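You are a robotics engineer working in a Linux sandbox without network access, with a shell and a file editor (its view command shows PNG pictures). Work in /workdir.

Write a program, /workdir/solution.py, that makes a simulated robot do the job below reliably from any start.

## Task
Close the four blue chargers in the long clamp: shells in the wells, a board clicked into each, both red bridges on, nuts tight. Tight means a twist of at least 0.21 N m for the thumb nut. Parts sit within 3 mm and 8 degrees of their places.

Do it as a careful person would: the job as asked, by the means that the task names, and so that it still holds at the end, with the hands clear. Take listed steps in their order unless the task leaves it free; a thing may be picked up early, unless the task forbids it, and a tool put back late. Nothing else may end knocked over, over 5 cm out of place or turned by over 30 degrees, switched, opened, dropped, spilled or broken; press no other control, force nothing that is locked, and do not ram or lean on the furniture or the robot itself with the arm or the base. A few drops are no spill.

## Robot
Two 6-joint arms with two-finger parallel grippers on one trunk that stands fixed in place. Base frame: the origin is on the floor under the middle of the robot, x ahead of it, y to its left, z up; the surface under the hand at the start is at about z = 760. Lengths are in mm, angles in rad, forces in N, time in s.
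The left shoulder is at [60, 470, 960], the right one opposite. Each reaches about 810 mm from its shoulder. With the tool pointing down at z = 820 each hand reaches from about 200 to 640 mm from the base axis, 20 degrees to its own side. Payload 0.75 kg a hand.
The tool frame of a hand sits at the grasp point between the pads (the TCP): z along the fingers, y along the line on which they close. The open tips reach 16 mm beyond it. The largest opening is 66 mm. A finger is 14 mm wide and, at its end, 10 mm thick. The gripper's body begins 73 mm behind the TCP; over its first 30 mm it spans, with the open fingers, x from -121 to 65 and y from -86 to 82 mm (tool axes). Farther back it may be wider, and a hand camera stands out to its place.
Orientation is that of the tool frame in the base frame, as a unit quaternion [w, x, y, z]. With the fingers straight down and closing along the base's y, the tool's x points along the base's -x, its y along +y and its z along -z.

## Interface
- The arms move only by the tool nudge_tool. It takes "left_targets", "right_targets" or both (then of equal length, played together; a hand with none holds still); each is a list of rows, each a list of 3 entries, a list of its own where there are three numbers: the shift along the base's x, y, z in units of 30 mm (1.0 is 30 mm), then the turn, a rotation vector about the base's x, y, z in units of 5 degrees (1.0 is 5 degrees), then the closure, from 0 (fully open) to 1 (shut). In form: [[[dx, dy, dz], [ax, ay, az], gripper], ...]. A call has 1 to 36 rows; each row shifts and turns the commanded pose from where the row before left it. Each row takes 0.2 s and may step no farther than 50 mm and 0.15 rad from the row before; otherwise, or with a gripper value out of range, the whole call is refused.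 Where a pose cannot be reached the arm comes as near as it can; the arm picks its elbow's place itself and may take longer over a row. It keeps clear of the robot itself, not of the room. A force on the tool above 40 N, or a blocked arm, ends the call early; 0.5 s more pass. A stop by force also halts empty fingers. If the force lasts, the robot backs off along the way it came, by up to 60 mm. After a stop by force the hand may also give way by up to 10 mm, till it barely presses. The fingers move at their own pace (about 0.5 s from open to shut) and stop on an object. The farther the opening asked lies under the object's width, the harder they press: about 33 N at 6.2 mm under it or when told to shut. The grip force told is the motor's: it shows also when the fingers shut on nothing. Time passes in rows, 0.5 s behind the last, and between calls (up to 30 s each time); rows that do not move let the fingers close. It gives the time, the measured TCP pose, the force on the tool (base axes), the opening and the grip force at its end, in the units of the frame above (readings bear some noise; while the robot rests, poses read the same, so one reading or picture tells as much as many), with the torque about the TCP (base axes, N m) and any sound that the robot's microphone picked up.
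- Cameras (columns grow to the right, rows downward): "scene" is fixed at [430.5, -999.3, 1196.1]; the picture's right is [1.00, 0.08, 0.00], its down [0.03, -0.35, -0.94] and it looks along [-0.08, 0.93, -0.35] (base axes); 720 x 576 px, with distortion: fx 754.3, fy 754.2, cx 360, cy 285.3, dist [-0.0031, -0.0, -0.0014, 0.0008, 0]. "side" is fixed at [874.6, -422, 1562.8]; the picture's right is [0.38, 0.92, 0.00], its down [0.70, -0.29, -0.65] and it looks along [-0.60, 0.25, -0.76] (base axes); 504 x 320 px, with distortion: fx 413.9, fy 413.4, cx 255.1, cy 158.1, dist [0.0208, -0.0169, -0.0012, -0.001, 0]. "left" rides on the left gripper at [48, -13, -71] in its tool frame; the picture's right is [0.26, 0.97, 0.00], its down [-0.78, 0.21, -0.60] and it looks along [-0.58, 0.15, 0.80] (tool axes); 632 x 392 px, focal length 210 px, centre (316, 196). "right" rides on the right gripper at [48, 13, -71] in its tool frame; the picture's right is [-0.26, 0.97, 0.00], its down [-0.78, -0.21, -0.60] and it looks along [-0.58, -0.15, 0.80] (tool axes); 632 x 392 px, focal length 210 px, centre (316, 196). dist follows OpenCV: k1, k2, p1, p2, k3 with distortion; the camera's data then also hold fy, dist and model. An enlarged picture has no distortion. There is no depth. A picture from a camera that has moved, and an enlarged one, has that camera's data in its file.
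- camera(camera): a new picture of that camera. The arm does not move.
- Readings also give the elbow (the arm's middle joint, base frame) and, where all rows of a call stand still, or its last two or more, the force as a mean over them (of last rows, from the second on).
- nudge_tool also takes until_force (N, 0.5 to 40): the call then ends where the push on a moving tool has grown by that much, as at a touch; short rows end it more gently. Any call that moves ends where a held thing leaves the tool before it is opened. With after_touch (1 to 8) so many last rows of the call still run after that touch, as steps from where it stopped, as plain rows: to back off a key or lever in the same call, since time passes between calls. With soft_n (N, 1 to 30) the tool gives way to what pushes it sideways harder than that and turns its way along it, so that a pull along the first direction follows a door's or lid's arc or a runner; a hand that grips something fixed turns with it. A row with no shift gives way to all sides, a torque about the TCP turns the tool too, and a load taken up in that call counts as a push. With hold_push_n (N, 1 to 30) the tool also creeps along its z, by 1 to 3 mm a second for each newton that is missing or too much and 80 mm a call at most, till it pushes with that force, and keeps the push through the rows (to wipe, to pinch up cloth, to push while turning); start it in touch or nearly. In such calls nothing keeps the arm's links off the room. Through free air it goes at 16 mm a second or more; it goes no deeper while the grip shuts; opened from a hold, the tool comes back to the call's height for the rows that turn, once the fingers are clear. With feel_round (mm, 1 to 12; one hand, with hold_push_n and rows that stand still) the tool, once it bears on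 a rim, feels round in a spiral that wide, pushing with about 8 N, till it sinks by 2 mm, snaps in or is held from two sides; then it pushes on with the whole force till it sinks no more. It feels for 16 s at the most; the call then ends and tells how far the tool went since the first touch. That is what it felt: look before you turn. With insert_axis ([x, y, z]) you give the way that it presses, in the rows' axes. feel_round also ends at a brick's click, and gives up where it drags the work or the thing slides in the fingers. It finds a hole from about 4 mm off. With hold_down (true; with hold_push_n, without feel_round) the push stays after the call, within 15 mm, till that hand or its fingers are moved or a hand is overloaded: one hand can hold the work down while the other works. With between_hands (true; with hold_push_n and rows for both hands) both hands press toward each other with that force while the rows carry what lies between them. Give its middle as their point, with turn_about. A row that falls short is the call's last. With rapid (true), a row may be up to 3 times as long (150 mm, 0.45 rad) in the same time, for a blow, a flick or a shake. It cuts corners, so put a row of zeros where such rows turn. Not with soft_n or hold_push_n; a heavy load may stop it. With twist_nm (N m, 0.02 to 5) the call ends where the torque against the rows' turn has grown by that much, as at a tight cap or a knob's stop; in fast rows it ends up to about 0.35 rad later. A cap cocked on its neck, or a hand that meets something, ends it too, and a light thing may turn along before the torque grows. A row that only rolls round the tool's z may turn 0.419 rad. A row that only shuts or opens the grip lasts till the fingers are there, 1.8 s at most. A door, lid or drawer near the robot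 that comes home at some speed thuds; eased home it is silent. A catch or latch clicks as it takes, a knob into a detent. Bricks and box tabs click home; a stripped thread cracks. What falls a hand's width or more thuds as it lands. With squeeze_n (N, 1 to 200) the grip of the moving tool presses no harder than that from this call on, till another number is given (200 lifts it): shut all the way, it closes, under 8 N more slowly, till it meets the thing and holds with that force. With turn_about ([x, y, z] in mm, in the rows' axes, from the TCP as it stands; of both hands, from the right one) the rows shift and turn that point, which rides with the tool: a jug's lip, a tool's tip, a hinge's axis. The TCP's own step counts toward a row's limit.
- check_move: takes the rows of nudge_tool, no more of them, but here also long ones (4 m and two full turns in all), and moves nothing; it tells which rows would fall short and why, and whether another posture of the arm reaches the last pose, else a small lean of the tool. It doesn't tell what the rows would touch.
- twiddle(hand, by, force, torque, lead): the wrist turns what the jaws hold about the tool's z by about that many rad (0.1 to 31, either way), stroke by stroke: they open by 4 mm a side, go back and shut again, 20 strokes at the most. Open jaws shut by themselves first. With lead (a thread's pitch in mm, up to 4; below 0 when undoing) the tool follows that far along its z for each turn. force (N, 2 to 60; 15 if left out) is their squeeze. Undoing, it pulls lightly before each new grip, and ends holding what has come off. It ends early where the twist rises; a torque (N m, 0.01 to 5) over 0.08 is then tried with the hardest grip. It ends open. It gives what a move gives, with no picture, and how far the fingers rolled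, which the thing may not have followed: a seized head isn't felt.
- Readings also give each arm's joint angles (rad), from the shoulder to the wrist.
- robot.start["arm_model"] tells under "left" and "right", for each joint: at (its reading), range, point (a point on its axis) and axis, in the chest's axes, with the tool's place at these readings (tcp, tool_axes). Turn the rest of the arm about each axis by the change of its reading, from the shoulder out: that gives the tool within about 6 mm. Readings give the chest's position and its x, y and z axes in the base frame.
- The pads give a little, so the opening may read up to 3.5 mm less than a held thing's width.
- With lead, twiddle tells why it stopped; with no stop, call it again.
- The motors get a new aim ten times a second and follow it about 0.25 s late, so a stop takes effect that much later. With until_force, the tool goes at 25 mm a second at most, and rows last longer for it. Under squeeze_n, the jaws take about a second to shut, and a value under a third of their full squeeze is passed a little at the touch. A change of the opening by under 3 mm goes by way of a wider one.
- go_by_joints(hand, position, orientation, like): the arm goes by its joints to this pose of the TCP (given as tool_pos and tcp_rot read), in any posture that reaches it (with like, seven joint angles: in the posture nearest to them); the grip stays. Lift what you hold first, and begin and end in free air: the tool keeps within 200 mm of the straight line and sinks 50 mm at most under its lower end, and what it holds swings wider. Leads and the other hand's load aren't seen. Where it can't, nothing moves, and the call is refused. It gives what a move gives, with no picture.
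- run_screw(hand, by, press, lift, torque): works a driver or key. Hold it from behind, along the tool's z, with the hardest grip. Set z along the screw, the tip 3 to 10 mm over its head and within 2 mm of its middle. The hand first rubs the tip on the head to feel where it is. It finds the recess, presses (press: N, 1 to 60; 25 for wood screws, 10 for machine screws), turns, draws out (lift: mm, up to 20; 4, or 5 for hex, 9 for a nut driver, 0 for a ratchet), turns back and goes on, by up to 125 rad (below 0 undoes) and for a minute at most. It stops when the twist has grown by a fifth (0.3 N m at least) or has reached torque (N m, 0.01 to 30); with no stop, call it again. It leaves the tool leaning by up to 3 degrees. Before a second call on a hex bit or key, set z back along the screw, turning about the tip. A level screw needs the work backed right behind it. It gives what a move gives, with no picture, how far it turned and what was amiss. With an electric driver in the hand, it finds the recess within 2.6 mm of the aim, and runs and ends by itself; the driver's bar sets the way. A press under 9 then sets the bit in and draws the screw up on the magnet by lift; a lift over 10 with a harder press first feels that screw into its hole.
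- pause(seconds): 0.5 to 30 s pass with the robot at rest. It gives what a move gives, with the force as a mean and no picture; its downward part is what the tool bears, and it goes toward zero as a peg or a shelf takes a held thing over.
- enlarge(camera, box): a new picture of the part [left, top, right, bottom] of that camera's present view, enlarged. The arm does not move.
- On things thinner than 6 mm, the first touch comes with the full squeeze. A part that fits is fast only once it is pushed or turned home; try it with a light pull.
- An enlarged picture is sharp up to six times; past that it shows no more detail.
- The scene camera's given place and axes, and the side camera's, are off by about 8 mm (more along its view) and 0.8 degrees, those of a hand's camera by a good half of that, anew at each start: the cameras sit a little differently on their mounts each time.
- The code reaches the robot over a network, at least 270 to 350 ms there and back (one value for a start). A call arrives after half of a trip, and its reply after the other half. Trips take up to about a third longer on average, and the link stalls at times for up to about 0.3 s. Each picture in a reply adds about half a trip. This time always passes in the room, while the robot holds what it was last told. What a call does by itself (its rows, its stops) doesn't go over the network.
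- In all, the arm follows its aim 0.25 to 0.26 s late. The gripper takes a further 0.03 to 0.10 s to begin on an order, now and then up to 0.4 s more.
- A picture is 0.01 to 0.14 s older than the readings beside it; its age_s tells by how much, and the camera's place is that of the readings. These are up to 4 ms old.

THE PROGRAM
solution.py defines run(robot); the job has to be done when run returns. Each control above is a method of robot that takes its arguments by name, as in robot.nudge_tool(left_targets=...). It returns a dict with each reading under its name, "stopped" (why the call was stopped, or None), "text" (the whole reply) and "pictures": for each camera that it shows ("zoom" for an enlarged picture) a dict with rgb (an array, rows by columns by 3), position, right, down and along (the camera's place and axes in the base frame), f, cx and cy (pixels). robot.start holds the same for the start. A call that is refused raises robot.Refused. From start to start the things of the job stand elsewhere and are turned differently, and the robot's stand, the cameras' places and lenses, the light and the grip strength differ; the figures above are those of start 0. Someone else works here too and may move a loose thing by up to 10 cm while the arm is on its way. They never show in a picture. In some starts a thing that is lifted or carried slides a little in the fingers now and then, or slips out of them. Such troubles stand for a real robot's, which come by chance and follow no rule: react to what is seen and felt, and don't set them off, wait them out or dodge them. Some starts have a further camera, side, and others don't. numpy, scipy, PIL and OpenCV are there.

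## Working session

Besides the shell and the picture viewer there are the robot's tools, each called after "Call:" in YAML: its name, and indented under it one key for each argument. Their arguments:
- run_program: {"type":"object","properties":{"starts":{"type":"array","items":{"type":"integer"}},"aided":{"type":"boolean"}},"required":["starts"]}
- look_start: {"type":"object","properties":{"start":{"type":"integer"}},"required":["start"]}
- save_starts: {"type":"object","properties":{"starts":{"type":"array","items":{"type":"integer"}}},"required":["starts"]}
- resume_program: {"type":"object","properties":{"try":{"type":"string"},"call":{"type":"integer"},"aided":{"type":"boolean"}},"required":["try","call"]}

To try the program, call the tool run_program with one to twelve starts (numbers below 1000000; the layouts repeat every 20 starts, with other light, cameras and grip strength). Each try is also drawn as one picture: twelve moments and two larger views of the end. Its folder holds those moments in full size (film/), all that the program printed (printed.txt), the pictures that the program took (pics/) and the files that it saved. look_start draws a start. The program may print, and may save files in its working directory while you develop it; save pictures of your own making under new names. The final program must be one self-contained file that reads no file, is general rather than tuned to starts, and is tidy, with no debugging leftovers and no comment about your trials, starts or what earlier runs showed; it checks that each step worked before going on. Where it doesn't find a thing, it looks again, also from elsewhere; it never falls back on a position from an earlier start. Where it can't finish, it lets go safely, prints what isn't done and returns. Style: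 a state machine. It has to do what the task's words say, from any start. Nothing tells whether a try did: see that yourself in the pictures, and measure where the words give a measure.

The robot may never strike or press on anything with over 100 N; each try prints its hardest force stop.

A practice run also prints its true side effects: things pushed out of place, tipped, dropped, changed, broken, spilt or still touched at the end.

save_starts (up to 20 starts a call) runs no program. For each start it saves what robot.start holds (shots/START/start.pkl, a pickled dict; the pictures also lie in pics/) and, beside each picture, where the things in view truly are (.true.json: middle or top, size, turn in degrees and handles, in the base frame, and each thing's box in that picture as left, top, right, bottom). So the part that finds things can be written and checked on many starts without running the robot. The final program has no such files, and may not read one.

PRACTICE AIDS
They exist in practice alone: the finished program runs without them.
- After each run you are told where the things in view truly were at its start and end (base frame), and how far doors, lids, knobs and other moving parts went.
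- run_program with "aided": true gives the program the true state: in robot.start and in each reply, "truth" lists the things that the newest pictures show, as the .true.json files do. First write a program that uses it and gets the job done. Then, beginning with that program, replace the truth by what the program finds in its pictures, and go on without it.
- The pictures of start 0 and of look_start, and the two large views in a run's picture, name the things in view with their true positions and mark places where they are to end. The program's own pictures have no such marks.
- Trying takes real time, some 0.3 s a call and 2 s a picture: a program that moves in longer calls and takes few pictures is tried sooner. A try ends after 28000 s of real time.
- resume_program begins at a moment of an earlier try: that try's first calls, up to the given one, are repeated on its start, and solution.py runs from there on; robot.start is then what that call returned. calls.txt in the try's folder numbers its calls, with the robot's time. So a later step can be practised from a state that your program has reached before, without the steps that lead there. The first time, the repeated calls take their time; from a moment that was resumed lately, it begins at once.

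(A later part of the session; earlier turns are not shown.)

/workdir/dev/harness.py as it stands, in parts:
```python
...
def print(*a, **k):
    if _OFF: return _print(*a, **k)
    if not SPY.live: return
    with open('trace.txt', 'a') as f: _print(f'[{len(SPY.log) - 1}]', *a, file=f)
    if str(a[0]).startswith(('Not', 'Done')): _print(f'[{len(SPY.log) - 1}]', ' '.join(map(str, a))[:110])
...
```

```bash
cd /workdir; cat src/70_bench.py src/80_plans.py
```

```text
# ------------------------------------------------------------------ what lies where

PLAY_IN_GRIP = (0.4, 5, 5, 8, 0.4, 0.6)     # between the pads a part can slide and swivel


def shows(shot, kind, fit, least_support):
    """Whether a fitted outline has the edges, the hole and the colour of its kind."""
    if fit.support < least_support or fit.count < 0.3 * len(kind.outline):
        return False
    if kind.hole is not None and shot.fit(kind.hole, fit.pose, fit.pose, [0.1] * 6, reaches=(2,)).support < 0.5:
        return False
    patches = carry(fit.pose, lattice(span(2, 1), np.add.outer([kind.patch, -kind.patch], span(2, 1)).ravel(), [0]))
    colours = kind.colour(sample(shot.rgb, shot.project(patches)) + 1)[shot.sees(patches)]
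    return bool(np.sum(colours + 0.4) >= 0)


def by_prongs(shot, pose):
    """A held shell's pose, corrected by the prongs' heads where they show on its floor; they tell its swivel best."""
    heads, eye = PRONG_HEADS[:, :3], carry(invert(pose), shot.eye)
    at_rim = heads + (eye - heads) * heads[:, 2:] / (heads[:, 2:] - eye[2])
    prongs = PRONG_HEADS[np.all(abs(at_rim[:, :2]) < [7, 13], axis=1)]
    if len(prongs) < 9:
        return pose
    close = shot.hand.close_up(shot.project(pose[:3, 3]))
    close.uncover()
    better = close.fit(SHELL_RIM, pose, pose, PLAY_IN_GRIP, reaches=(6, 4)).pose
    better = close.search(prongs, better, moves_about(better, [0], [0], [0], span(8, 0.25), span(1, 0.5), [0]))
    better = close.fit(np.vstack([SHELL_RIM, prongs]), better, better, PLAY_IN_GRIP, reaches=(4, 3)).pose
    return better if close.fit(prongs, better, better, [0.01] * 6, reaches=(2,)).support > 0.5 else pose


class Bench:
    """What is known of the fixtures and the parts, kept up from the hands' pictures."""

    def __init__(self, hands):
        self.atlas = Atlas(hands)
        self.parts = [Part(pocket.kind, TRAY, pocket.local) for pocket in TRAY_POCKETS]
        self.fitted = []        # the parts that are in their final places
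        self.spots = []         # places on the mat, each with how far round it the mat is bare

    def frame_of(self, carrier):
        if isinstance(carrier, Hand):
            return carrier.pose
        return self.atlas.pose(carrier) if carrier else np.eye(4)

    def pose(self, part):
        return self.frame_of(part.carrier) @ part.local

    def place(self, part, carrier, pose):
        part.carrier, part.local = carrier, invert(self.frame_of(carrier)) @ pose

    def pick_up(self, part, hand, pose):
        """Books a part as held; the pads draw it to their middle and square it up."""
        self.place(part, hand, pose)
        x, _, z = part.local[:3, 3]
        axis = part.local[:3, 2]
        part.local = shift(x, 0, z) @ turn(y=np.degrees(np.arctan2(-axis[0], -axis[2]))) @ invert(ACROSS)
        hand.load = part

    def put_down(self, hand, carrier, pose):
        self.place(hand.load, carrier, pose)
        hand.load = None

    def located(self, part):
        return part.carrier not in (CLAMP, TRAY) or part.carrier in self.atlas.known

    def still_at(self, part, pose):
        return self.located(part) and norm(gap(pose, self.pose(part))[:3]) < 20

    def occupant(self, seat):
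        return next((part for part in self.parts if part.kind is seat.kind and part.carrier is seat.carrier
                     and norm(part.local[:2, 3] - seat.local[:2, 3]) < 20), None)

    def spares(self, seat):
        """The parts whose place is known and that may be brought to a seat; one that sits badly in it comes first."""
        if not self.located(seat):
            return []
        parts = [part for part in self.parts if part.kind is seat.kind and part not in self.fitted and self.located(part)]
        return [self.occupant(seat)] if self.occupant(seat) else parts

    def blocks(self, *left_out):
        blocks = [fixture.body(self.atlas.pose(fixture)) for fixture in self.atlas.known]
        if CLAMP in self.atlas.known:
            clamp = self.atlas.pose(CLAMP)
            blocks += [block(clamp @ shift(y=y), POST_HALF, 0, STUD_TOP) for y in POSTS]
            blocks.append(block(clamp, TAB_HALF, -CLAMP.height, TAB_HEIGHT - CLAMP.height))
        return blocks + [part.kind.body(self.pose(part)) for part in self.parts
                         if part not in left_out and self.located(part)]

    def outline(self, fixture):
        if fixture is CLAMP:
            return CLAMP.outline
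        return np.vstack([TRAY.outline] + [
            placed(pocket.local, pocket.kind.outline[::2]) if self.occupant(pocket)
            else placed(shift(*pocket.local[:2, 3]), EMPTY_POCKETS[pocket.kind]) for pocket in TRAY_POCKETS])

    def observe(self, shot):
        """Learns from the fixtures in a shot. The tray is loose: if it does not show where it was, it is sought anew."""
        for fixture in (CLAMP, TRAY):
            if fixture in self.atlas.known and self.follow(shot, fixture):
                continue
            if fixture is TRAY:
                self.atlas.known.discard(TRAY)
            self.discover(shot, fixture)

    def follow(self, shot, fixture):
        """Fits a fixture near its known place; false if enough of it is in view and does not fit."""
        expected = self.atlas.pose(fixture)
        outline = shot.exposed(self.outline(fixture), expected, self.blocks())
        if len(shot.visible(outline, expected)) < 50:
            return True
        doubt = self.atlas.doubt(shot, fixture)
        x, y, z, _, _, yaw = np.clip(2.5 * np.sqrt(np.diag(doubt)), [6, 6, 0, 0, 0, 0], [28, 28, 8, 0, 0, 3])
        step = max(x, y, 12) / 12
        moves = moves_about(expected, span(x, step), span(y, step), span(z, 4), [0], [0], span(yaw, 1.5))
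        pose = shot.search(outline, expected, moves, width=1.5 * step ** 0.5)
        fit = shot.fit(outline, pose, expected, 4 * doubt, reaches=(7, 5, 3, 2), expected=expected)
        return fit.support > 0.6 and self.atlas.learn(shot, fixture, fit)

    def discover(self, shot, fixture):
        outline, fits = self.outline(fixture), []
        for pose in matches(shot, fixture, np.arange(-42, 43, 6), 2):
            moves = moves_about(pose, span(8, 2.6), span(24, 3), span(20, 10), [0], [0], span(3, 3))
            pose = shot.search(outline, pose, moves, width=2.5)
            fits.append(shot.fit(outline, pose, pose, [20, 20, 15, 3, 3, 5], reaches=(10, 7, 5, 3, 2)))
        ends = lattice([0], [-fixture.half[1], fixture.half[1]], [0])
        fits = [fit for fit in fits if fit.support > 0.8 and fit.count > 0.6 * len(fixture.outline)
                and shot.sees(carry(fit.pose, ends)).any()]
        if not fits:
            return False
        fit = max(fits, key=lambda fit: fit.support * fit.count)
        if fixture not in self.atlas.known:
            self.atlas.set_place(fixture, fit.pose)
        return self.atlas.learn(shot, fixture, fit)

    def measure(self, shot, kind, expected, reach, spread, part, least_support):
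        """The fit of a part that is within reach of where it is expected, or None."""
        edges = shot.exposed(kind.edges(carry(invert(expected), shot.eye)), expected, self.blocks(part))
        moves = moves_about(expected, span(reach, 1), span(reach, 1), [0], [0], [0], span(min(reach, 6), 3))
        fit = shot.fit(edges, shot.search(edges, expected, moves), expected, spread, expected=expected)
        return fit if shows(shot, kind, fit, least_support) else None

    def confirm(self, shot, part, reach, spread):
        """Corrects a resting part's pose from the shot; tells whether it is there."""
        if fit := self.measure(shot, part.kind, self.pose(part), reach, spread, part, part.kind.least_support):
            self.place(part, part.carrier, fit.pose)
        return bool(fit)

    def upturned(self, shot, nut):
        """Whether the shot shows a nut with its boss up."""
        return bool(self.measure(shot, UPTURNED_NUT, self.pose(nut), 10, NUT.play, nut, 0.75))

    def confirm_load(self, shot):
        """Corrects how the load lies between the pads; tells whether it is seen."""
        hand, kind, expected = shot.hand, shot.hand.load.kind, self.pose(shot.hand.load)
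        shot.uncover()
        shot.cover(carry(shot.tool, finger_corners(hand.opening)[hand.side < 0]), margin=0.5)
        edges, pivot = kind.edges(carry(invert(expected), shot.eye)), expected @ shift(z=-6)
        moves = moves_about(pivot, [0], span(max(kind.half[1] / 3, 10), 1), span(16, 1), span(20, 4), [0], [0])
        fit = shot.fit(edges, shot.search(edges, expected, moves), pivot, PLAY_IN_GRIP, expected=expected)
        if len(kind.foot) and carry(invert(fit.pose), shot.eye)[1] > 28:
            edges = np.vstack([edges, kind.foot])
            fit = shot.fit(edges, fit.pose, pivot, PLAY_IN_GRIP, reaches=(7, 4, 3, 2), expected=expected)
        seen = shows(shot, kind, fit, kind.least_support)
        if seen:
            self.place(hand.load, hand, by_prongs(shot, fit.pose) if kind is SHELL else fit.pose)
        return seen

    def recount(self, shot, kind):
        """Adds the parts of a kind that the shot shows in pockets that were thought empty."""
        for pocket in TRAY_POCKETS:
            if pocket.kind is kind and TRAY in self.atlas.known and not self.occupant(pocket):
                if self.measure(shot, kind, self.pose(pocket), 2, [1, 1, 0.5, 0.5, 0.5, 2], None, 0.7):
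                    self.parts.append(Part(kind, TRAY, pocket.local))

    def on_mat(self, shot, kind, pose):
        """Whether a part at this pose would lie clear of all that is known, with mostly mat round it."""
        ring = carry(upright(pose), np.vstack([rectangle(np.add(kind.half, margin), -kind.height, 4, GREEN)[:, :3]
                                               for margin in (8, 16)]))
        green = green_by(sample(shot.rgb, shot.project(ring)), 1.08)
        seen = shot.sees(ring) & in_sight(ring, shot.eye, self.blocks() + [kind.body(pose)])
        return clearance([pose[:3, 3]], self.blocks()) > 8.5 and 2 * green[seen].sum() > seen.sum()

    def spot(self, shot, kind, within=np.inf):
        """Adds the parts of a kind that the shot shows on the table, within this distance from under the hand."""
        circular = kind.half[0] == kind.half[1]
        yaws, spread = ([0], [6, 6, 1, 6, 6, 0.1]) if circular else (np.arange(-90, 90, 7.5), [8, 8, 1, 1, 1, 6])
        guesses, least_support = (sorted(range(-75, 91, 15), key=abs), 0.65) if kind is EDGEWISE_NUT else ([0], 0.75)
        for patch, guess in product(matches(shot, kind, yaws, 4), guesses):
            if norm(gap(shot.tool, patch)[:2]) < within and clearance([patch[:3, 3]], self.blocks()) > 8.5:
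                fit = self.measure(shot, kind, patch @ turn(z=guess), 8, spread, None, least_support)
                if fit and self.on_mat(shot, kind, fit.pose):
                    self.parts.append(Part(kind, None, fit.pose))

    def borne(self, kind, pose):
        """Whether a part at this pose would rest on the mat or on something known."""
        underside = carry(pose, lattice([-kind.half[0], kind.half[0]], span(kind.half[1], 5), [-kind.height]))
        return abs(min(clearance(underside, self.blocks()), underside[:, 2].min() - TABLE)) < 4

    def perch(self, shot, patch):
        """The bridge that best explains a red patch, along the line of sight; in doubt it lies low and level."""
        per_mm = (patch[:3, 3] - shot.eye) / (patch[2, 3] - shot.eye[2])
        known = [part.kind.body(self.pose(part)) for part in self.parts if part.kind in (BRIDGE, EDGEWISE_BRIDGE)]
        if clearance(patch[:3, 3] + np.outer(np.arange(-30, 50, 4), per_mm), known) < 15:
            return None
        merits = {}
        for kind, (level, slope) in product((BRIDGE, EDGEWISE_BRIDGE), PERCHES):
            expected = shift(*per_mm * (TABLE + level + kind.height - patch[2, 3])) @ patch @ turn(x=slope)
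            fit = self.measure(shot, kind, expected, 8, [8, 8, 4, 5, 10, 6], None, 0.75)
            if fit and self.borne(kind, fit.pose):
                merits[Part(kind, None, fit.pose)] = fit.support - (level + lean_of(fit.pose)) / 500
        return max(merits, key=merits.get, default=None)

    def seek(self, shot, kind):
        """Takes stock; a missing bridge may also stand on its edge, lie on the tray or lean on something."""
        self.take_stock(shot)
        if kind is BRIDGE:
            for patch in matches(shot, replace(BRIDGE, height=TRAY.height + 8), np.arange(-90, 90, 7.5), 3):
                if part := self.perch(shot, patch):
                    self.parts.append(part)

    def take_stock(self, shot):
        """Adds the loose parts and the bare places that the shot shows."""
        for kind in (BRIDGE, NUT):
            self.spot(shot, kind)
        rgb, seen = plan_view(shot, 0)
        bare = seen & green_by(rgb, 1.2) & (PLAN_X > 190)[:, None]
        room = cv2.distanceTransform(bare.astype(np.uint8), cv2.DIST_L2, 5) * CELL
        self.spots += [(PLAN_X[i], PLAN_Y[j], room[i, j]) for i, j in np.argwhere(room > 40) if i % 10 == j % 10 == 0]


# ------------------------------------------------------------------ choosing hands and grips

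HOVER = 26.0                # a held part waits this far over the mouth of its seat
TILTS = range(0, 41, 4)     # a hand reaches farther with its fingers leaning outward
RELAY_COST = 14.0           # in degrees of tilt

Plan = namedtuple("Plan", "cost hand part spin grip seat")


def gripping(kind, tilt=0.0, along=0.0):
    """The tool's pose on a part: closing across it, the camera toward its +y."""
    return shift(0, along, -kind.bite / 3) @ turn(x=tilt) @ ACROSS @ shift(z=2 / 3 * kind.bite - TIP_Z)


def facing(hand):
    """Seats are taken so that the hand leans, and its camera looks, toward the other hand's side."""
    return turn(z=0 if hand.name == "right" else 180)


def tipping(height, start, end):
    """The tool's way as it tips a part about a point at this height over the mat, from one lean to another."""
    return [shift(z=height) @ turn(*lean) @ ACROSS @ shift(-TIP_X, 0, 5 - TIP_Z) for lean in np.linspace(start, end, 6)]


# A bridge falls flat once it is past its tipping point; a nut is first stood on its rim and then set on its boss.
RIGHTINGS = {EDGEWISE_BRIDGE: [tipping(17, (0, 0), (0, 42))],
             EDGEWISE_NUT: [tipping(14, (30, 0), (-46, 0))],
             UPTURNED_NUT: [tipping(height, (30, 0), (-46, 0)) for height in (10.5, 14)]}


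class Planner:
    def __init__(self, bench, right, left):
        self.bench, self.right, self.left = bench, right, left

    def strain(self, hand, tool, kind, blocks):
        """What speaks against a pose of the tool: infinite if it is out of reach or meets something."""
        lifted = shift(z=35) @ tool
        if not (hand.reaches(tool) and hand.reaches(lifted)):
            return np.inf
        room = clearance(carry(tool, hand_surface(kind.opening)), blocks)
        return 4 * max(6 - room, 0) + 0.8 * max(22 - hand.stretch(lifted), 0) if room > -2 else np.inf

    def end_strain(self, hand, seat, grip, blocks):
        return self.strain(hand, self.bench.pose(seat) @ shift(z=seat.leeway) @ facing(hand) @ grip, seat.kind, blocks)

    def moves(self, hand, part, seats):
        """The ways in which one hand can bring a part to one of the seats."""
        kind, pose, blocks = part.kind, self.bench.pose(part), self.bench.blocks(part)
        spins = [turn(z=spin) @ facing(hand) for spin in kind.spins]
        for tilt in TILTS:
            ways = []
            for along in (0, -15, 15, -30, 30) if kind is BRIDGE else (0,):
                grip = gripping(kind, tilt, along)
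                starts = [self.strain(hand, pose @ spin @ grip, kind, blocks)
                          + abs(wrap(heading(pose @ spin @ facing(hand)))) / 100 for spin in spins]
                for seat in seats if min(starts) < np.inf else ():
                    if not (tilt and seat in NUT_SEATS):
                        cost = tilt + abs(along) / 2 + min(starts) + self.end_strain(hand, seat, grip, blocks)
                        ways += [Plan(cost, hand, part, spins[np.argmin(starts)], grip, seat)] * int(cost < np.inf)
            yield from ways
            if len({way.seat for way in ways if way.cost < tilt + 6}) == len(seats):
                return

    def onward_cost(self, rest, seat):
        stand_in = Part(rest.kind, rest.carrier, rest.local)
        return min((way.cost for way in self.moves(self.right, stand_in, [seat])), default=np.inf)

    def bare_spots(self, kind, *near):
        """The places on the mat with room for a part, the nearest first."""
        roomy = {(x, y) for x, y, room in self.bench.spots if room > kind.half[1] + 12}
        return sorted(roomy, key=lambda spot: norm(np.subtract(spot, near)))

    def rests(self, kind):
        """Where a part can be left for another grip."""
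        seats = [rest for rest in RESTS if rest.kind is kind and self.bench.located(rest)]
        if kind in (BRIDGE, NUT):
            nearest = self.bare_spots(kind, 300, -200 if kind is NUT else 0)
            seats += [Seat(kind, None, shift(x, y, TABLE + kind.height), 0) for x, y in nearest[:4]]
        return [rest for rest in seats if not self.bench.occupant(rest)]

    def turning_places(self, hand, part):
        """Places on the bare mat where the hand has room to right a fallen part, with its wrist well bent throughout."""
        kind, blocks = part.kind, self.bench.blocks(part)
        for (x, y), yaw in product(self.bare_spots(kind, 300, -300 * hand.side)[:40:2], range(0, 360, 30)):
            place = shift(x, y, TABLE) @ turn(z=yaw)
            tools = [place @ facing(hand) @ tool for tool in RIGHTINGS[kind][0]]
            if all(hand.joints_at(tool)[4] > 0.4 and self.strain(hand, tool, kind, blocks) == 0 for tool in tools):
                yield Seat(kind, None, place @ shift(z=kind.height), 0)

    def salvage(self, seat):
        """The best move that brings a fallen part to where it can be righted; None if there is none."""
        fallen = [part for part in self.bench.parts if part.kind in FALLEN.get(seat.kind, ())]
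        ways = [way for hand, part in product((self.right, self.left), fallen)
                for place in islice(self.turning_places(hand, part), 3) for way in self.moves(hand, part, [place])]
        return min(ways, key=lambda way: way.cost, default=None)

    def route(self, seat):
        """The best next move toward filling the seat, directly or by way of a rest; None if there is none."""
        spares = self.bench.spares(seat)
        ways = [way for hand in (self.right, self.left)[:1 + (seat.kind is SHELL)] for part in spares
                for way in self.moves(hand, part, [seat])]
        if spares and min((way.cost for way in ways), default=np.inf) > 24:
            onward = {rest: self.onward_cost(rest, seat) for rest in self.rests(seat.kind) if rest is not seat}
            rests = [rest for rest, cost in onward.items() if cost < np.inf]
            for hand, part in product((self.left, self.right), spares if rests else ()):
                if hand is self.left or part.carrier is None:
                    ways += [way._replace(cost=RELAY_COST + max(way.cost, onward[way.seat]) + way.cost / 10)
                             for way in self.moves(hand, part, rests)]
        return min(ways, key=lambda way: way.cost) if ways else self.salvage(seat)

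    def detour(self, plan, seat):
        """The plan for a part that is already held, changed to end at a rest on its way to the seat; or None."""
        blocks = self.bench.blocks(plan.part)
        ways = [plan._replace(cost=self.end_strain(plan.hand, rest, plan.grip, blocks) + self.onward_cost(rest, seat),
                              seat=rest) for rest in self.rests(seat.kind)]
        return min((way for way in ways if way.cost < np.inf), key=lambda way: way.cost, default=None)

    def forecast(self, seats):
        """The cost of filling these seats in this order."""
        parts, fitted, total = self.bench.parts, self.bench.fitted, 0.0
        self.bench.parts, self.bench.fitted = [replace(part) for part in parts], []
        for seat in seats:
            for _ in range(3):
                plan = self.route(seat)
                total += plan.cost if plan else 1000
                if plan:
                    plan.part.carrier, plan.part.local = plan.seat.carrier, plan.seat.local
                if plan and plan.seat is seat:
                    self.bench.fitted.append(plan.part)
                    break
        self.bench.parts, self.bench.fitted = parts, fitted
        return total

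    def well_order(self):
        """A leaning hand wants empty wells behind it, but the well nearest the tray may be needed as a rest."""
        return min((SHELL_SEATS, SHELL_SEATS[1:] + SHELL_SEATS[:1]), key=self.forecast)
```

```bash
cd /workdir; cat src/90_job.py
```

```text
# ------------------------------------------------------------------ the job

CLEAR_HEIGHT = 875.0        # on the way, nothing hangs lower than this
MOST_TROUBLES, MOST_POPS = 24, 40       # for one seat
OVERSHOOT = 10.0            # a part is let down at most this far past its seat
STROKE = 2.6                # rad that the last joint turns to either side
MOST_STROKES = 14
LIGHT_GRIP, FULL_GRIP = 12, 200
SEATED_TWIST, LEAST_TWIST, GOOD_TWIST = 0.1, 0.235, 0.27    # N m as read, with room for the wrist's friction
PROBES = [(0, 0), (0, 0), (0.9, 0), (-0.9, 0), (0, 2), (0, -2), (1.8, 0), (-1.8, 0)]    # aims at a seat, try by try


def vantage(x, y, z, pitch, yaw):
    return shift(x, y, z) @ turn(y=pitch) @ turn(z=yaw) @ DOWN


PARKS = {"right": vantage(300, -400, 1080, 0, -60), "left": vantage(300, 300, 1080, 0, -15)}
VANTAGES = {"right": [vantage(380, -260, 1100, 8, 15), vantage(490, -260, 1060, 8, 15), vantage(450, -200, 1000, 0, -60),
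                      vantage(450, -500, 1020, 0, -90), vantage(330, -130, 1020, 0, -90)],
            "left": [PARKS["left"], vantage(480, 280, 1060, 8, -15), vantage(420, 260, 1020, 0, 60),
                     vantage(330, 130, 1020, 0, 90)]}


class Job:
    """The state machine: each state is a method that gives the next one."""

    def __init__(self, robot):
        self.link = Link(robot)
        self.right, self.left = Hand(self.link, "right"), Hand(self.link, "left")
        self.bench = Bench([self.right, self.left])
        self.planner = Planner(self.bench, self.right, self.left)
        self.open_seats = list(JOB)
        self.hand = self.right      # the hand at work; the other one is parked
        self.plan = None
        self.origin = None          # where the part in hand was taken from
        self.twist = 0.0            # how tight the nut at work has been turned
        self.troubles = self.pops = self.probes = self.strokes = self.silent_presses = 0

    def run(self):
        state = self.survey
        while state:
            try:
                state = state()
            except Trouble as trouble:
                print(f"Trouble: {trouble}.")
                self.troubles += trouble.weight
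                state = self.recover if self.troubles <= MOST_TROUBLES else self.give_up

    # ---- moving and looking

    def employ(self, hand):
        if hand is not self.hand:
            self.travel(PARKS[self.hand.name])
        self.hand = hand

    def travel(self, goal):
        """Moves up, across and down, unless the goal is close by."""
        hand, goal = self.hand, self.hand.drawn_in(goal)
        hang = TIP_Z + (hand.load.kind.height if hand.load else 0)
        vias = [hand.drawn_in(shift(z=CLEAR_HEIGHT + hang - pose[2, 3]) @ pose)
                for pose in (hand.pose, goal) if pose[2, 3] - hang < CLEAR_HEIGHT]
        step = gap(hand.pose, goal)
        hand.sweep(*(vias if norm(step[:2]) > 30 or norm(step[3:]) > 40 else []), goal, pace=20 if hand.load else 35)

    def look(self):
        shot = self.hand.develop(self.hand.picture())
        self.bench.observe(shot)
        return shot

    def views(self):
        """Shots from where the hand is, then from higher up, then from farther back."""
        yield self.look()
        for step in (shift(z=30), shift(y=-25 * self.hand.side, z=20)):
            self.hand.sweep(self.hand.drawn_in(step @ self.hand.pose))
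            yield self.look()

    def seat_pose(self):
        """Where the part is to end, turned as the hand will hold it there."""
        seat = self.plan.seat
        pose = self.bench.pose(seat)
        if seat in BOARD_SEATS:
            shell = self.bench.pose(self.bench.occupant(Part(SHELL, CLAMP, seat.local)))
            pose = shift(*shell[:2, 3], pose[2, 3]) @ turn(z=heading(shell))
        if seat in NUT_SEATS:
            return pose @ turn(z=np.degrees(self.hand.joints_at(pose @ self.plan.grip)[5] + STROKE))
        return pose @ facing(self.hand)

    def standing(self):
        """How high the part stands over its seat."""
        return self.bench.pose(self.plan.part)[2, 3] - self.bench.pose(self.plan.seat)[2, 3]

    def unclicked(self):
        """How many of the boards in the clamp have not been heard to click, or have popped out again."""
        return sum(bool(self.bench.occupant(seat)) for seat in BOARD_SEATS) - self.link.clicks

    # ---- states: finding

    def survey(self):
        """Both cameras learn how they sit on their hands, and find the fixtures and the parts."""
        shots = []
        for hand, count in ((self.left, 1), (self.right, 3)):
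            pictures = [self.link.robot.start["pictures"][hand.name]]
            hand.take_command()
            for pose in VANTAGES[hand.name][:count]:
                hand.sweep(pose)
                pictures.append(hand.picture())
            self.bench.atlas.set_mount(hand, hand.find_mount(pictures))
            shots = [hand.develop(picture) for picture in pictures] + shots
        for step in (self.bench.observe, self.bench.take_stock):
            for shot in shots:
                shot.hand.situate(shot)
                step(shot)
        self.open_seats[:4] = self.planner.well_order()
        return self.choose

    def choose(self):
        if not self.open_seats:
            return self.finish
        self.plan = self.planner.route(self.open_seats[0])
        return self.approach if self.plan else self.search

    def search(self):
        """Looks from one place after another until there is a way to go on."""
        seat, self.bench.spots = self.open_seats[0], []
        for hand in (self.hand, self.left if self.hand is self.right else self.right):
            self.employ(hand)
            for pose in sorted(VANTAGES[hand.name], key=lambda pose: norm(gap(hand.pose, pose)[:2])):
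                self.travel(pose)
                shot = self.look()
                self.bench.seek(shot, seat.kind)
                self.bench.recount(shot, seat.kind)
                if self.planner.route(seat):
                    return self.choose
        raise Trouble(f"no {seat.kind.name} was found within reach", weight=13)

    def look_below(self):
        """Seeks a part that has slipped or been tipped over, however it has landed."""
        self.plan = None
        self.travel(shift(z=max(CLEAR_HEIGHT - self.hand.pose[2, 3], 0)) @ self.hand.pose)
        for shot in self.views():
            self.bench.seek(shot, self.open_seats[0].kind)
            if self.open_seats[0].kind is NUT:
                for kind in FALLEN[NUT]:
                    self.bench.spot(shot, kind, within=160)
        return self.choose

    # ---- states: bringing a part to its seat

    def approach(self):
        """Hovers over the part and makes sure of its place."""
        _, hand, part, spin, grip, _ = self.plan
        self.employ(hand)
        hand.closure, expected = closure_for(part.kind.opening), self.bench.pose(part)
        self.travel(shift(z=part.kind.bite + 26) @ at_rest(expected) @ spin @ grip)
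        self.bench.atlas.loosen(TRAY)
        for shot in self.views():
            if part.kind is NUT and self.bench.upturned(shot, part):
                part.kind, self.plan = UPTURNED_NUT, None
                raise Trouble("the nut lies upside down")
            if self.bench.located(part) and self.bench.confirm(shot, part, 10, part.kind.play):
                break
        else:
            if self.bench.located(part):
                self.bench.parts.remove(part)
            self.bench.seek(shot, self.open_seats[0].kind)
        if not self.bench.still_at(part, expected) or part not in self.bench.parts:
            raise Trouble(f"the {part.kind.name} is not where it was")
        return self.grasp

    def grasp(self):
        _, hand, part, spin, grip, _ = self.plan
        kind, pose, tips = part.kind, self.bench.pose(part), shift(z=TIP_Z)
        goal = at_rest(pose) @ spin @ grip
        step = gap(hand.pose, goal)
        if norm(step[:2]) > 5 or step[2] < -kind.bite - 40:
            hand.sweep(shift(z=kind.bite + 15) @ goal)
        if hand.lower(goal @ tips, tips, 3, aim=1.2) and gap(hand.pose, goal)[2] < -kind.bite / 2:
            raise Trouble(f"the fingers met something over the {kind.name}")
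        hand.set_opening(0, squeeze_n=FULL_GRIP)
        if abs(hand.opening - 2 * kind.half[0] + 1) > 3:
            raise Trouble(f"the fingers closed to {hand.opening:.0f} mm on the {kind.name}")
        if gap(hand.pose, goal)[2] > 3:
            raise Trouble(f"the fingers sank too far down the {kind.name}")
        self.origin = next((seat for seat in RESTS + JOB if self.bench.occupant(seat) is part),
                           Seat(kind, part.carrier, part.local @ spin @ facing(hand), 0))
        self.bench.pick_up(part, hand, pose @ spin)
        self.twist = self.probes = self.strokes = 0
        hand.rise(self.origin.depth + 8)
        return self.bring

    def bring(self):
        """Holds the part over its seat and looks at both."""
        hand, seat, expected = self.hand, self.plan.seat, self.seat_pose()
        self.travel(hand.placing(expected @ shift(z=seat.depth + HOVER)))
        hand.check_hold()
        self.bench.atlas.loosen(TRAY)
        if not any(self.bench.confirm_load(shot) for shot in self.views()):
            print(f"The {seat.kind.name} is felt but not seen in the fingers.")
        if seat.carrier is TRAY and not self.bench.still_at(seat, expected):
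            self.plan = self.plan._replace(seat=None)
            raise Trouble("the tray is not where it was")
        if seat in NUT_SEATS and hand.holds_askew():
            self.plan = self.plan._replace(seat=None)
            raise Trouble("the nut lies askew in the fingers")
        return self.insert

    def divert(self):
        """Finds a place to put down a part that cannot go where it was meant to."""
        for pose in VANTAGES[self.hand.name]:
            if plan := self.planner.detour(self.plan, self.open_seats[0]):
                self.plan = plan
                return self.bring
            self.travel(pose)
            self.bench.take_stock(self.look())
        raise Trouble(f"there is no place to put the {self.plan.part.kind.name} down", weight=13)

    def insert(self):
        hand, seat = self.hand, self.plan.seat
        pose = self.seat_pose() @ shift(*PROBES[self.probes % len(PROBES)])
        foot = shift(z=-min(seat.kind.height, 45))
        goal, point = pose @ foot, hand.load.local @ foot
        step = gap(hand.pose @ point, goal)
        if seat in NUT_SEATS:
            hand.take_command()
        if norm(step[:2]) > 5 or norm(step[3:]) > 4 or step[2] < -seat.depth - HOVER - 15:
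            hand.sweep(hand.placing(pose @ shift(z=seat.depth + HOVER - 8)))
        met = hand.lower(goal @ shift(z=-OVERSHOOT), point, seat.depth + OVERSHOOT, push=5)
        hand.check_hold()
        if met and self.standing() < seat.leeway:
            return self.thread if seat in NUT_SEATS else self.release
        self.probes += 1
        standing = self.standing()
        hand.rise(seat.depth - standing + 8)
        raise Trouble(f"the {seat.kind.name} stopped {standing:.0f} mm over its seat")

    def release(self):
        _, hand, part, _, _, seat = self.plan
        self.bench.put_down(hand, seat.carrier, shift(z=-self.standing()) @ upright(self.bench.pose(part)) @ facing(hand))
        hand.set_opening(part.kind.opening)
        hand.rise(part.kind.bite + 20, step=12)
        return self.click if seat in BOARD_SEATS else self.verify

    def turn_over(self):
        """Rights a fallen part: grips it, tips it in the air, sets it down and draws the fingers off it."""
        hand, part = self.hand, self.plan.part
        pose = self.bench.pose(part)
        place = shift(*pose[:2, 3], TABLE) @ turn(z=heading(pose)) @ facing(hand)
        for way in RIGHTINGS[part.kind]:
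            aloft = [shift(z=20) @ place @ tool for tool in way]
            hand.sweep(aloft[0])
            if hand.lower(place @ way[0], np.eye(4), 10, aim=1.2):
                hand.rise(5)
            hand.set_opening(0)
            hand.rise(12)
            hand.sweep(*aloft[1:])
            hand.lower(shift(z=-8) @ place @ way[-1], np.eye(4), 15, aim=1.2, push=5)
            hand.set_opening(part.kind.opening)
            hand.sweep(hand.pose @ shift(z=-25), *aloft[::-1])
        raise Trouble(f"the {part.kind.name} had to be righted")

    # ---- states: fastening

    def press(self, top):
        """Pushes down on a top face with the shut fingertips, until a click is heard."""
        hand, tips, clicks = self.hand, shift(TIP_X, 0, TIP_Z), self.link.clicks
        hand.closure = 1.0
        self.travel(shift(z=18) @ top @ ACROSS @ invert(tips))
        hand.lower(shift(z=-8) @ top @ ACROSS, tips, 14, aim=1.5, push=16, until=lambda: self.link.clicks > clicks)
        hand.rise(20, step=12)
        self.silent_presses = 0 if self.link.clicks > clicks else self.silent_presses + 1

    def settle_clicks(self):
        """Mends the count for sounds that went unheard: a board that stays silent under press after press is home."""
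        if self.unclicked() < 0 or self.silent_presses >= 4:
            self.link.clicks += self.unclicked()
            self.silent_presses = 0

    def click(self):
        """Presses the board home, beside its socket."""
        for along in (8, -8):
            if self.unclicked() > 0:
                self.press(self.seat_pose() @ shift(y=along))
        self.hand.set_opening(BOARD.opening)
        return self.verify

    def thread(self):
        """Gives the nut its first turn, so that it stays on the stud when it is let go."""
        hand = self.hand
        self.bench.put_down(hand, CLAMP, self.seat_pose() @ shift(z=self.standing()))
        hand.roll(STROKE, hand.told[:3, 3] + [0, 0, 3] - hand.pose_at(hand.command)[:3, 3])
        return self.screw

    def nut_miss(self):
        """The shift that brings the fingers to their place on the nut."""
        return gap(self.hand.pose, self.seat_pose() @ shift(z=self.standing() + TIP_Z - 11))[:3]

    def regrip(self, angle, squeeze):
        """Lets go of the nut, sees how far down it is, turns the wrist back and grips it again."""
        hand = self.hand
        hand.set_opening(NUT.opening + 1)
        self.bench.confirm(self.look(), self.plan.part, 3, (1, 1, 3, 1, 1, 0.1))
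        hand.roll(angle)
        for _ in range(3):
            if norm(self.nut_miss() * [1, 1, 0.7]) > 2.5:
                hand.roll(angle + 1.3, 0.8 * self.nut_miss())
                hand.roll(angle)
        nudge = 0.7 * self.nut_miss() - [0, 0, 1]
        hand.set_opening(0, squeeze_n=squeeze)
        if abs(hand.opening - 2 * NUT.half[0] + 1) > 3:
            raise Trouble(f"the fingers closed to {hand.opening:.0f} mm on the nut")
        return nudge

    def straddle(self):
        """Sets the open fingers round a nut that is on its stud."""
        hand, goal = self.hand, self.seat_pose() @ shift(z=self.standing() + 2) @ self.plan.grip
        self.travel(shift(z=35) @ goal)
        self.check_seat()
        hand.take_command()
        if hand.lower(goal, np.eye(4), 12, aim=1.5) and gap(hand.pose, goal)[2] < -4:
            raise Trouble("the fingers met something over the nut")
        return self.screw

    def screw(self):
        """One stroke of the wrist with a light grip; near the seat it goes in steps and stops where the nut begins to bear."""
        hand, nudge, twists = self.hand, self.regrip(-STROKE, LIGHT_GRIP), [0.0]
        self.strokes += 1
        angles = np.linspace(-STROKE, STROKE, 18 if self.standing() < 1.8 else 2)[1:]
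        for angle in angles:
            hand.roll(angle, nudge / len(angles))
            twists.append(hand.twist)
            if self.standing() < 1.8 and np.mean(twists[-2:]) > SEATED_TWIST:
                return self.tighten
        return self.screw if self.strokes < MOST_STROKES else self.tighten

    def tighten(self):
        """Turns the nut on in small steps with the full grip, until the mean twist is safely over the least that is asked."""
        hand, twists = self.hand, [0.0] * 8
        enough = max(GOOD_TWIST - 0.004 * self.pops, LEAST_TWIST)
        self.regrip(-1.0, FULL_GRIP)
        while hand.command[5] < STROKE and np.mean(twists[-8:]) < enough and self.unclicked() <= 0:
            hand.roll(hand.command[5] + (0.04 if max(twists[-3:]) > 1.5 * SEATED_TWIST else 0.1))
            twists.append(hand.twist)
        self.twist = np.mean(twists[-8:])
        if self.unclicked() > 0:
            hand.roll(hand.command[5] - 1.6)
            self.twist = 0.0
        hand.set_opening(NUT.opening)
        hand.rise(30, step=12)
        return self.reclick if self.unclicked() > 0 else self.verify

    def reclick(self):
        """Presses the boards home again, through the bridge under the slackened nut."""
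        for seat in BOARD_SEATS:
            if abs(seat.local[1, 3] - self.plan.seat.local[1, 3]) < BRIDGE.half[1]:
                self.press(self.bench.pose(seat) @ shift(z=BRIDGE.height))
        self.settle_clicks()
        self.hand.set_opening(NUT.opening)
        self.pops += 1
        print("A board popped under the load; the nut was slackened and the board pressed home again.")
        return self.straddle if self.pops <= MOST_POPS else self.give_up

    # ---- states: checking and ending

    def check_seat(self, felt=False):
        """Measures the part in its seat; one that is neither seen nor felt there is given up for lost."""
        part = self.plan.part
        spread = (2, 2, 2, 2, 2, min(part.kind.play[5], 3))
        if not any(self.bench.confirm(shot, part, 4, spread) for shot in self.views()) and not felt:
            self.bench.parts.remove(part)
            raise Trouble(f"the {part.kind.name} is not seen in its seat")

    def verify(self):
        """Looks whether the part sits where it was put."""
        part, seat = self.plan.part, self.plan.seat
        self.check_seat(felt=self.twist > 0 or seat in BOARD_SEATS and self.unclicked() <= 0)
        if seat is self.open_seats[0]:
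            if self.standing() > 2.5:
                raise Trouble(f"the {part.kind.name} stands {self.standing():.1f} mm over its seat")
            if part.kind in (SHELL, BRIDGE) and abs(wrap(heading(part.local), 180)) > 5:
                raise Trouble(f"the {part.kind.name} sits turned")
            self.settle_clicks()
            if self.unclicked() > 0:
                raise Trouble("a board is not clicked home")
            if part.kind is NUT and self.twist < LEAST_TWIST:
                raise Trouble("the nut is not yet tight")
            self.bench.fitted.append(part)
            self.open_seats.remove(seat)
            self.troubles = self.pops = 0
        return self.turn_over if part.kind in RIGHTINGS else self.choose

    def recover(self):
        """Goes on from whatever the hand still holds or has put down."""
        if not self.plan:
            return self.choose
        hand, part, seat = self.hand, self.plan.part, self.plan.seat
        if hand.load:
            hand.check_hold()
            return self.bring if seat else self.divert
        hand.set_opening(part.kind.opening)
        if part in self.bench.parts and (part.carrier is hand or part.kind in RIGHTINGS):
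            self.bench.parts.remove(part)
            return self.look_below
        if hand.pose[2, 3] < CLEAR_HEIGHT:
            hand.rise(25, step=12)
        if self.bench.occupant(seat) is part and seat in BOARD_SEATS + NUT_SEATS:
            return self.click if part.kind is BOARD else self.straddle
        return self.choose

    def give_up(self):
        """Puts back what the hand holds and lets go."""
        hand = self.hand
        if hand.load:
            self.plan, self.probes = self.plan._replace(seat=self.origin), 0
        for _ in range(4):
            with suppress(Trouble):
                if hand.load and self.plan.seat:
                    self.bring()
                    self.insert()
                    self.release()
        with suppress(Trouble):
            if hand.load:
                hand.lower(shift(z=TABLE - hand.pose[2, 3]) @ hand.pose, np.eye(4), 100)
        with suppress(Trouble):
            hand.load = None
            hand.set_opening(NUT.opening)
        return self.finish

    def finish(self):
        with suppress(Trouble):
            self.travel(PARKS[self.hand.name])
        for kind in (SHELL, BOARD, BRIDGE, NUT):
            if count := sum(seat.kind is kind for seat in self.open_seats):
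                print(f"Not done: {count} x {kind.name}.")
        if not self.open_seats:
            print("Done: the four chargers are closed in the clamp and both nuts are tight.")


def run(robot):
    Job(robot).run()
```

```bash
cd /workdir; cat runs/045_start1126/printed.txt; grep -n "" runs/045_start1126/calls.txt | sed -n 660,730p | cut -c1-220; ls runs/045_start1126 runs/045_start1126/film
```

```text
Trouble: the board stopped 36 mm over its seat.
Trouble: the board stopped 35 mm over its seat.
Trouble: the board stopped 36 mm over its seat.
Trouble: the board stopped 35 mm over its seat.
Trouble: the board stopped 35 mm over its seat.
Trouble: the bridge is not seen in its seat.
Trouble: no bridge was found within reach.
Trouble: no bridge was found within reach.
Not done: 1 x bridge.
Not done: 2 x nut.
660:660 1117.4 s camera
661:661 1120.7 s nudge_tool
662:662 1121.2 s camera
663:663 1126.1 s nudge_tool
664:664 1126.5 s camera
665:665 1130.2 s nudge_tool
666:666 1130.6 s camera
667:667 1134.3 s nudge_tool
668:668 1138.3 s nudge_tool
669:669 1138.6 s camera
670:670 1144.7 s nudge_tool
671:671 1145.2 s camera
672:672 1150.9 s nudge_tool
673:673 1151.2 s camera
674:674 1156.2 s nudge_tool
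675:675 1156.7 s camera
676:676 1159.9 s nudge_tool
677:677 1160.4 s camera
678:678 1162.6 s nudge_tool
679:679 1163.0 s camera
680:680 1166.3 s nudge_tool
681:681 1166.6 s camera
682:682 1171.5 s nudge_tool
683:683 1171.9 s camera
684:684 1175.0 s nudge_tool
685:685 1175.3 s camera
686:686 1181.1 s nudge_tool
687:687 1181.5 s camera
688:688 1185.0 s nudge_tool
689:689 1186.3 s nudge_tool
690:690 1186.7 s camera
691:691 1191.3 s nudge_tool
692:692 1191.8 s camera
693:693 1195.0 s nudge_tool
694:694 1195.4 s camera
695:695 1201.3 s nudge_tool
696:696 1201.7 s camera
697:697 1204.4 s nudge_tool
698:698 1207.1 s nudge_tool
runs/045_start1126:
calls.txt
film
film.png
pics
printed.txt
solution.py

runs/045_start1126/film:
00_0s.png
01_43s.png
02_93s.png
03_136s.png
04_196s.png
05_279s.png
06_435s.png
07_602s.png
08_744s.png
09_872s.png
10_1074s.png
11_1207s.png
```

View /workdir/runs/045_start1126/pics/693_left.png

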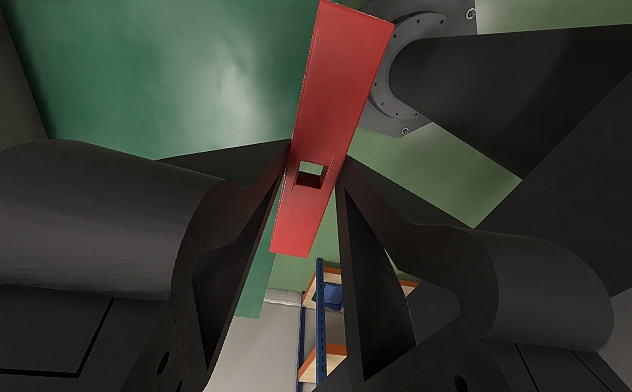

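```bash
cd /workdir; cat src/30_pictures.py; cat src/60_survey.py
```

```text
# ------------------------------------------------------------------ pictures and outlines
# An outline is an array with one row for each sample of an edge: its point, its tangent, and
# the mix of colours that rises toward the inside (on the tangent's left, seen from the camera).

RED, GREEN, BLUE = np.eye(3)
ANY_CHANGE = np.zeros(3)


def outline(points, tangents, colour):
    return np.c_[points, tangents, np.tile(colour, (len(points), 1))]


def line(start, end, count, colour):
    start, way = np.array(start, float), np.subtract(end, start)
    along = (np.arange(count)[:, None] + 1.0) / (count + 1)
    return outline(start + way * along, np.tile(way / norm(way), (count, 1)), colour)


def rectangle(half, z, spacing, colour):
    corners = [np.array([sx * half[0], sy * half[1], z]) for sx, sy in ((-1, -1), (1, -1), (1, 1), (-1, 1))]
    return np.vstack([line(a, b, max(int(norm(b - a) / spacing), 2), colour)
                      for a, b in zip(corners, corners[1:] + corners[:1])])


def stadium(half, z, spacing, colour):
    """An oblong along y with round ends; with equal halves, a circle."""
    radius, straight = half[0], half[1] - half[0]
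    count = int(np.pi * radius / spacing) + 1
    angle = (np.arange(count) + 0.5) / count * np.pi
    cos, sin = np.cos(angle), np.sin(angle)
    end = outline(np.c_[radius * cos, straight + radius * sin, z + 0 * cos], np.c_[-sin, cos, 0 * cos], colour)
    if straight > 0:
        side = line((radius, -straight, z), (radius, straight, z), int(2 * straight / spacing), colour)
        end = np.vstack([side, end])
    return np.vstack([end, placed(turn(z=180), end)])


def placed(pose, edges):
    return np.c_[carry(pose, edges[:, :3]), edges[:, 3:6] @ pose[:3, :3].T, edges[:, 6:]]


Block = namedtuple("Block", "pose half")


def block(pose, half, low, high):
    return Block(pose @ shift(z=(low + high) / 2), np.array([*half, (high - low) / 2]))


def corners(body):
    return carry(body.pose, lattice(*[(-half, half) for half in body.half]))


def clearance(points, blocks):
    """The least distance from the points to the blocks; negative inside one."""
    least = np.inf
    for pose, half in blocks:
        beyond = abs(carry(invert(pose), points)) - half
        least = min(least, (norm(np.maximum(beyond, 0), axis=1) + np.minimum(beyond.max(1), 0)).min())
    return least


def in_sight(points, eye, blocks):
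    """Which points no block hides from the eye."""
    clear = np.ones(len(points), bool)
    for pose, half in blocks:
        back = invert(pose)
        start, way = carry(back, points), carry(back, eye) - carry(back, points) + 1e-9
        crossings = np.stack([(-half - start) / way, (half - start) / way])
        enter, leave = crossings.min(0).max(1), crossings.max(0).min(1)
        clear &= (enter > leave) | (leave < 0) | (enter > 1)
    return clear


def sample(image, pixels):
    pixels = np.asarray(pixels, np.float32)
    flat = pixels.reshape(len(pixels), -1, 2)
    values = cv2.remap(image, flat, None, cv2.INTER_LINEAR, borderMode=cv2.BORDER_REPLICATE)
    return values.reshape(pixels.shape[:-1] + image.shape[2:])


Fit = namedtuple("Fit", "pose support count information")


class Shot:
    """One picture, with the pose of its camera and the part of it that the fingers leave free."""

    def __init__(self, picture):
        axes = np.transpose([picture["right"], picture["down"], picture["along"]])
        self.pose = frame(picture["position"], axes)
        self.focal, self.centre = picture["f"], np.array([picture["cx"], picture["cy"]]) - 0.5
        self.rgb = picture["rgb"].astype(np.float32)
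        self.free = np.zeros(self.rgb.shape[:2], np.float32)
        self.uncover()

    @property
    def eye(self):
        return self.pose[:3, 3]

    def project(self, points):
        ahead = carry(invert(self.pose), points)
        depth = ahead[..., 2:]
        return np.where(depth > 5, ahead[..., :2] / np.maximum(depth, 5) * self.focal + self.centre, -1e4)

    def sees(self, points):
        return sample(self.free, self.project(points)) > 0.9

    def uncover(self):
        self.free[3:-3, 3:-3] = 1

    def cover(self, points, margin=3):
        """Marks the convex body with these corner points as hiding what lies behind it."""
        hull = cv2.convexHull(self.project(points).round().astype(np.int32))
        cv2.fillConvexPoly(self.free, hull, 0)
        cv2.polylines(self.free, [hull], True, 0, int(2 * margin * self.focal / 210) + 1)

    def traces(self, edges):
        """Pixels of the samples, and the unit steps across them toward the inside."""
        pixels = self.project(edges[:, :3])
        along = self.project(edges[:, :3] + 0.05 * edges[:, 3:6]) - pixels
        along /= norm(along, axis=1, keepdims=True) + 1e-12
        return pixels, along @ [[0, -1], [1, 0]]

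    def rise(self, edges, pixels, across, width):
        """How steeply each edge's colour rises at these pixels, given as (edge, candidate, 2)."""
        step = across[:, None] * width
        change = sample(self.rgb, pixels + step) - sample(self.rgb, pixels - step)
        colours = edges[:, None, 6:]
        return np.where(colours.any(2), (change * colours).sum(2), norm(change, axis=2) / 2)

    def measure(self, edges, reach):
        """Where the picture's edges lie within reach of the samples, and how far each is trusted."""
        pixels, across = self.traces(edges)
        offsets = span(reach + 1, 0.5)
        probes = pixels[:, None] + offsets[:, None] * across[:, None]
        sideways = (across @ [[0, 1], [-1, 0]])[:, None]
        rise = sum(self.rise(edges, probes + k * sideways, across, 0.75) for k in (-1, 0, 1)) / 3
        before, here, after = rise[:, :-2], rise[:, 1:-1], rise[:, 2:]
        merit = np.where((here >= before) & (here > after), here * np.exp(-0.5 * (offsets[1:-1] / reach) ** 2), -1)
        best = np.arange(len(edges)), merit.argmax(1)
        bend = np.minimum(before[best] - 2 * here[best] + after[best], -1e-6)
        offset = offsets[1:-1][best[1]] + 0.25 * np.clip((before[best] - after[best]) / bend, -1, 1)
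        trust = np.where(merit[best] > 3, np.minimum(here[best] / 15, 1), 0)
        return pixels + offset[:, None] * across, across, trust

    def exposed(self, model, pose, blocks):
        """The part of an outline that no block hides when it lies at this pose."""
        return model[in_sight(carry(pose, model[:, :3]), self.eye, blocks)]

    def visible(self, model, pose):
        edges = placed(pose, model)
        return edges[self.sees(edges[:, :3])] if len(edges) else edges

    def lengths(self, edges):
        """How much edge in the picture each sample stands for."""
        return np.minimum(norm(np.gradient(self.project(edges[:, :3]), axis=0), axis=1), 8)

    def search(self, model, pose, moves, width=1.5):
        """Of the poses move @ pose, the one whose outline lies best on the picture's edges."""
        edges = self.visible(model, pose)
        if len(edges) < 8:
            return pose
        along = np.cumsum(self.lengths(edges))
        edges = edges[np.unique(np.searchsorted(along, np.linspace(0, along[-1], 100)))]
        pixels = self.project((edges[:, :3] @ moves[:, :3, :3].reshape(-1, 3).T).reshape(len(edges), -1, 3)
                              + moves[:, :3, 3])
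        rise = self.rise(edges, pixels, self.traces(edges)[1], width) * sample(self.free, pixels)
        return moves[np.clip(rise, -10, 30).sum(0).argmax()] @ pose

    def fit(self, model, pose, pivot, spread, reaches=(4, 3, 2), expected=None):
        """Fits a pose to the edges, as a shift and turn of the expected one in the pivot's frame."""
        expected = pose if expected is None else expected
        prior = np.linalg.inv(spread if np.ndim(spread) == 2 else np.diag(np.square(spread, dtype=float)))
        support, edges, information = 0.0, [], np.zeros((6, 6))
        for reach in reaches:
            edges = self.visible(model, pose)
            if len(edges) < 6:
                return Fit(pose, 0.0, 0, prior)
            found, across, trust = self.measure(edges, reach)
            points = carry(invert(pose), edges[:, :3])
            for _ in range(4):
                ahead = carry(invert(self.pose) @ pose, points)
                miss = ((self.project(carry(pose, points)) - found) * across).sum(1)
                slope = np.c_[across, -(across * ahead[:, :2]).sum(1) / ahead[:, 2]] * self.focal / ahead[:, 2:]
                slope = slope @ (invert(self.pose) @ pivot)[:3, :3]
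                slope = np.c_[slope, np.radians(np.cross(carry(invert(pivot) @ pose, points), slope))]
                weight = trust / (1 + (miss / (0.25 * reach)) ** 2)
                information = slope.T @ (slope * weight[:, None])
                strayed = as_vector(invert(pivot) @ pose @ invert(expected) @ pivot)
                step = np.linalg.solve(information + prior, slope.T @ (weight * miss) + prior @ strayed)
                pose = pivot @ as_pose(-step) @ invert(pivot) @ pose
            support = float(np.average(trust * (abs(miss) < 1.0), weights=self.lengths(edges)))
        return Fit(pose, support, len(edges), information + prior)


def moves_about(pivot, *axes):
    """All combinations of these shifts along x, y, z and turns about them, in the pivot's frame."""
    steps = lattice(*axes)
    moves = np.tile(np.eye(4), (len(steps), 1, 1))
    moves[:, :3, 3] = steps[:, :3]
    moves[:, :3, :3] = Rotation.from_rotvec(steps[:, 3:], degrees=True).as_matrix()
    return pivot @ moves @ invert(pivot)


# ------------------------------------------------------------------ finding things from afar

CELL = 2.0
PLAN_X, PLAN_Y = np.arange(170, 660, CELL), np.arange(-640, 480, CELL)


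def plan_view(shot, height):
    """The picture laid on a level plane, and where that plane is seen steeply enough."""
    points = lattice(PLAN_X, PLAN_Y, [TABLE + height]).reshape(len(PLAN_X), len(PLAN_Y), 3)
    pixels = shot.project(points)
    steep = norm(points[..., :2] - shot.eye[:2], axis=2) < 1.5 * (shot.eye[2] - TABLE - height)
    return sample(shot.rgb, pixels) + 1, (sample(shot.free, pixels) > 0.9) & steep


def stencil(half, margin, yaw):
    """Masks of a turned rectangle and of the margin round it."""
    steps = span(norm(half) + margin, CELL)
    local = carry(turn(z=-yaw), lattice(steps, steps, [0]))[:, :2].reshape(len(steps), len(steps), 2)
    beyond = (abs(local) - half).max(2)
    inside, around = beyond < 0, (beyond > 2) & (beyond < margin)
    return (inside / inside.sum()).astype(np.float32), (around / around.sum()).astype(np.float32)


def matches(shot, kind, yaws, count):
    """The poses on the table at which the shot best shows a patch of the kind's size and colour."""
    rgb, seen = plan_view(shot, kind.height)
    evidence = (np.clip(kind.colour(rgb), -1, 1) * seen).astype(np.float32)
    scores = []
    for yaw in yaws:
        inside, around = stencil(kind.half, 14, yaw)
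        scores.append(cv2.filter2D(evidence, -1, inside - around, borderType=cv2.BORDER_CONSTANT) / 2)
    best, poses = np.max(scores, axis=0), []
    while len(poses) < count and best.max() > 0.35:
        i, j = np.unravel_index(best.argmax(), best.shape)
        yaw = yaws[np.argmax([score[i, j] for score in scores])]
        poses.append(shift(PLAN_X[i], PLAN_Y[j], TABLE + kind.height) @ turn(z=yaw))
        cv2.circle(best, (int(j), int(i)), int(max(kind.half[0], 25) / CELL), -1, -1)
    return poses
```

```bash
cd /workdir; ls runs/045_start1126/pics | head -30; python3 -c "
import cv2,glob,numpy as np
fs=sorted(glob.glob('runs/045_start1126/pics/*.png'))
print(fs[:12])
ims=[cv2.imread(f) for f in fs[:12] if 'left' in f or 'right' in f][:6]
cv2.imwrite('tmp/m1126.png',np.vstack([np.hstack(ims[:2]),np.hstack(ims[2:4]),np.hstack(ims[4:6])]))
"
```

```text
000_left.json
000_left.png
000_right.json
000_right.png
000_scene.json
000_scene.png
000_side.json
000_side.png
004_left.json
004_left.png
007_right.json
007_right.png
010_right.json
010_right.png
012_right.json
012_right.png
015_right.json
015_right.png
034_right.json
034_right.png
065_right.json
065_right.png
067_right.json
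067_right.png
087_right.json
087_right.png
088_zoom.json
088_zoom.png
120_right.json
120_right.png
['runs/045_start1126/pics/000_left.png', 'runs/045_start1126/pics/000_right.png', 'runs/045_start1126/pics/000_scene.png', 'runs/045_start1126/pics/000_side.png', 'runs/045_start1126/pics/004_left.png', 'runs/045_start1126/pics/007_right.png', 'runs/045_start1126/pics/010_right.png', 'runs/045_start1126/pics/012_right.png', 'runs/045_start1126/pics/015_right.png', 'runs/045_start1126/pics/034_right.png', 'runs/045_start1126/pics/065_right.png', 'runs/045_start1126/pics/067_right.png']
```

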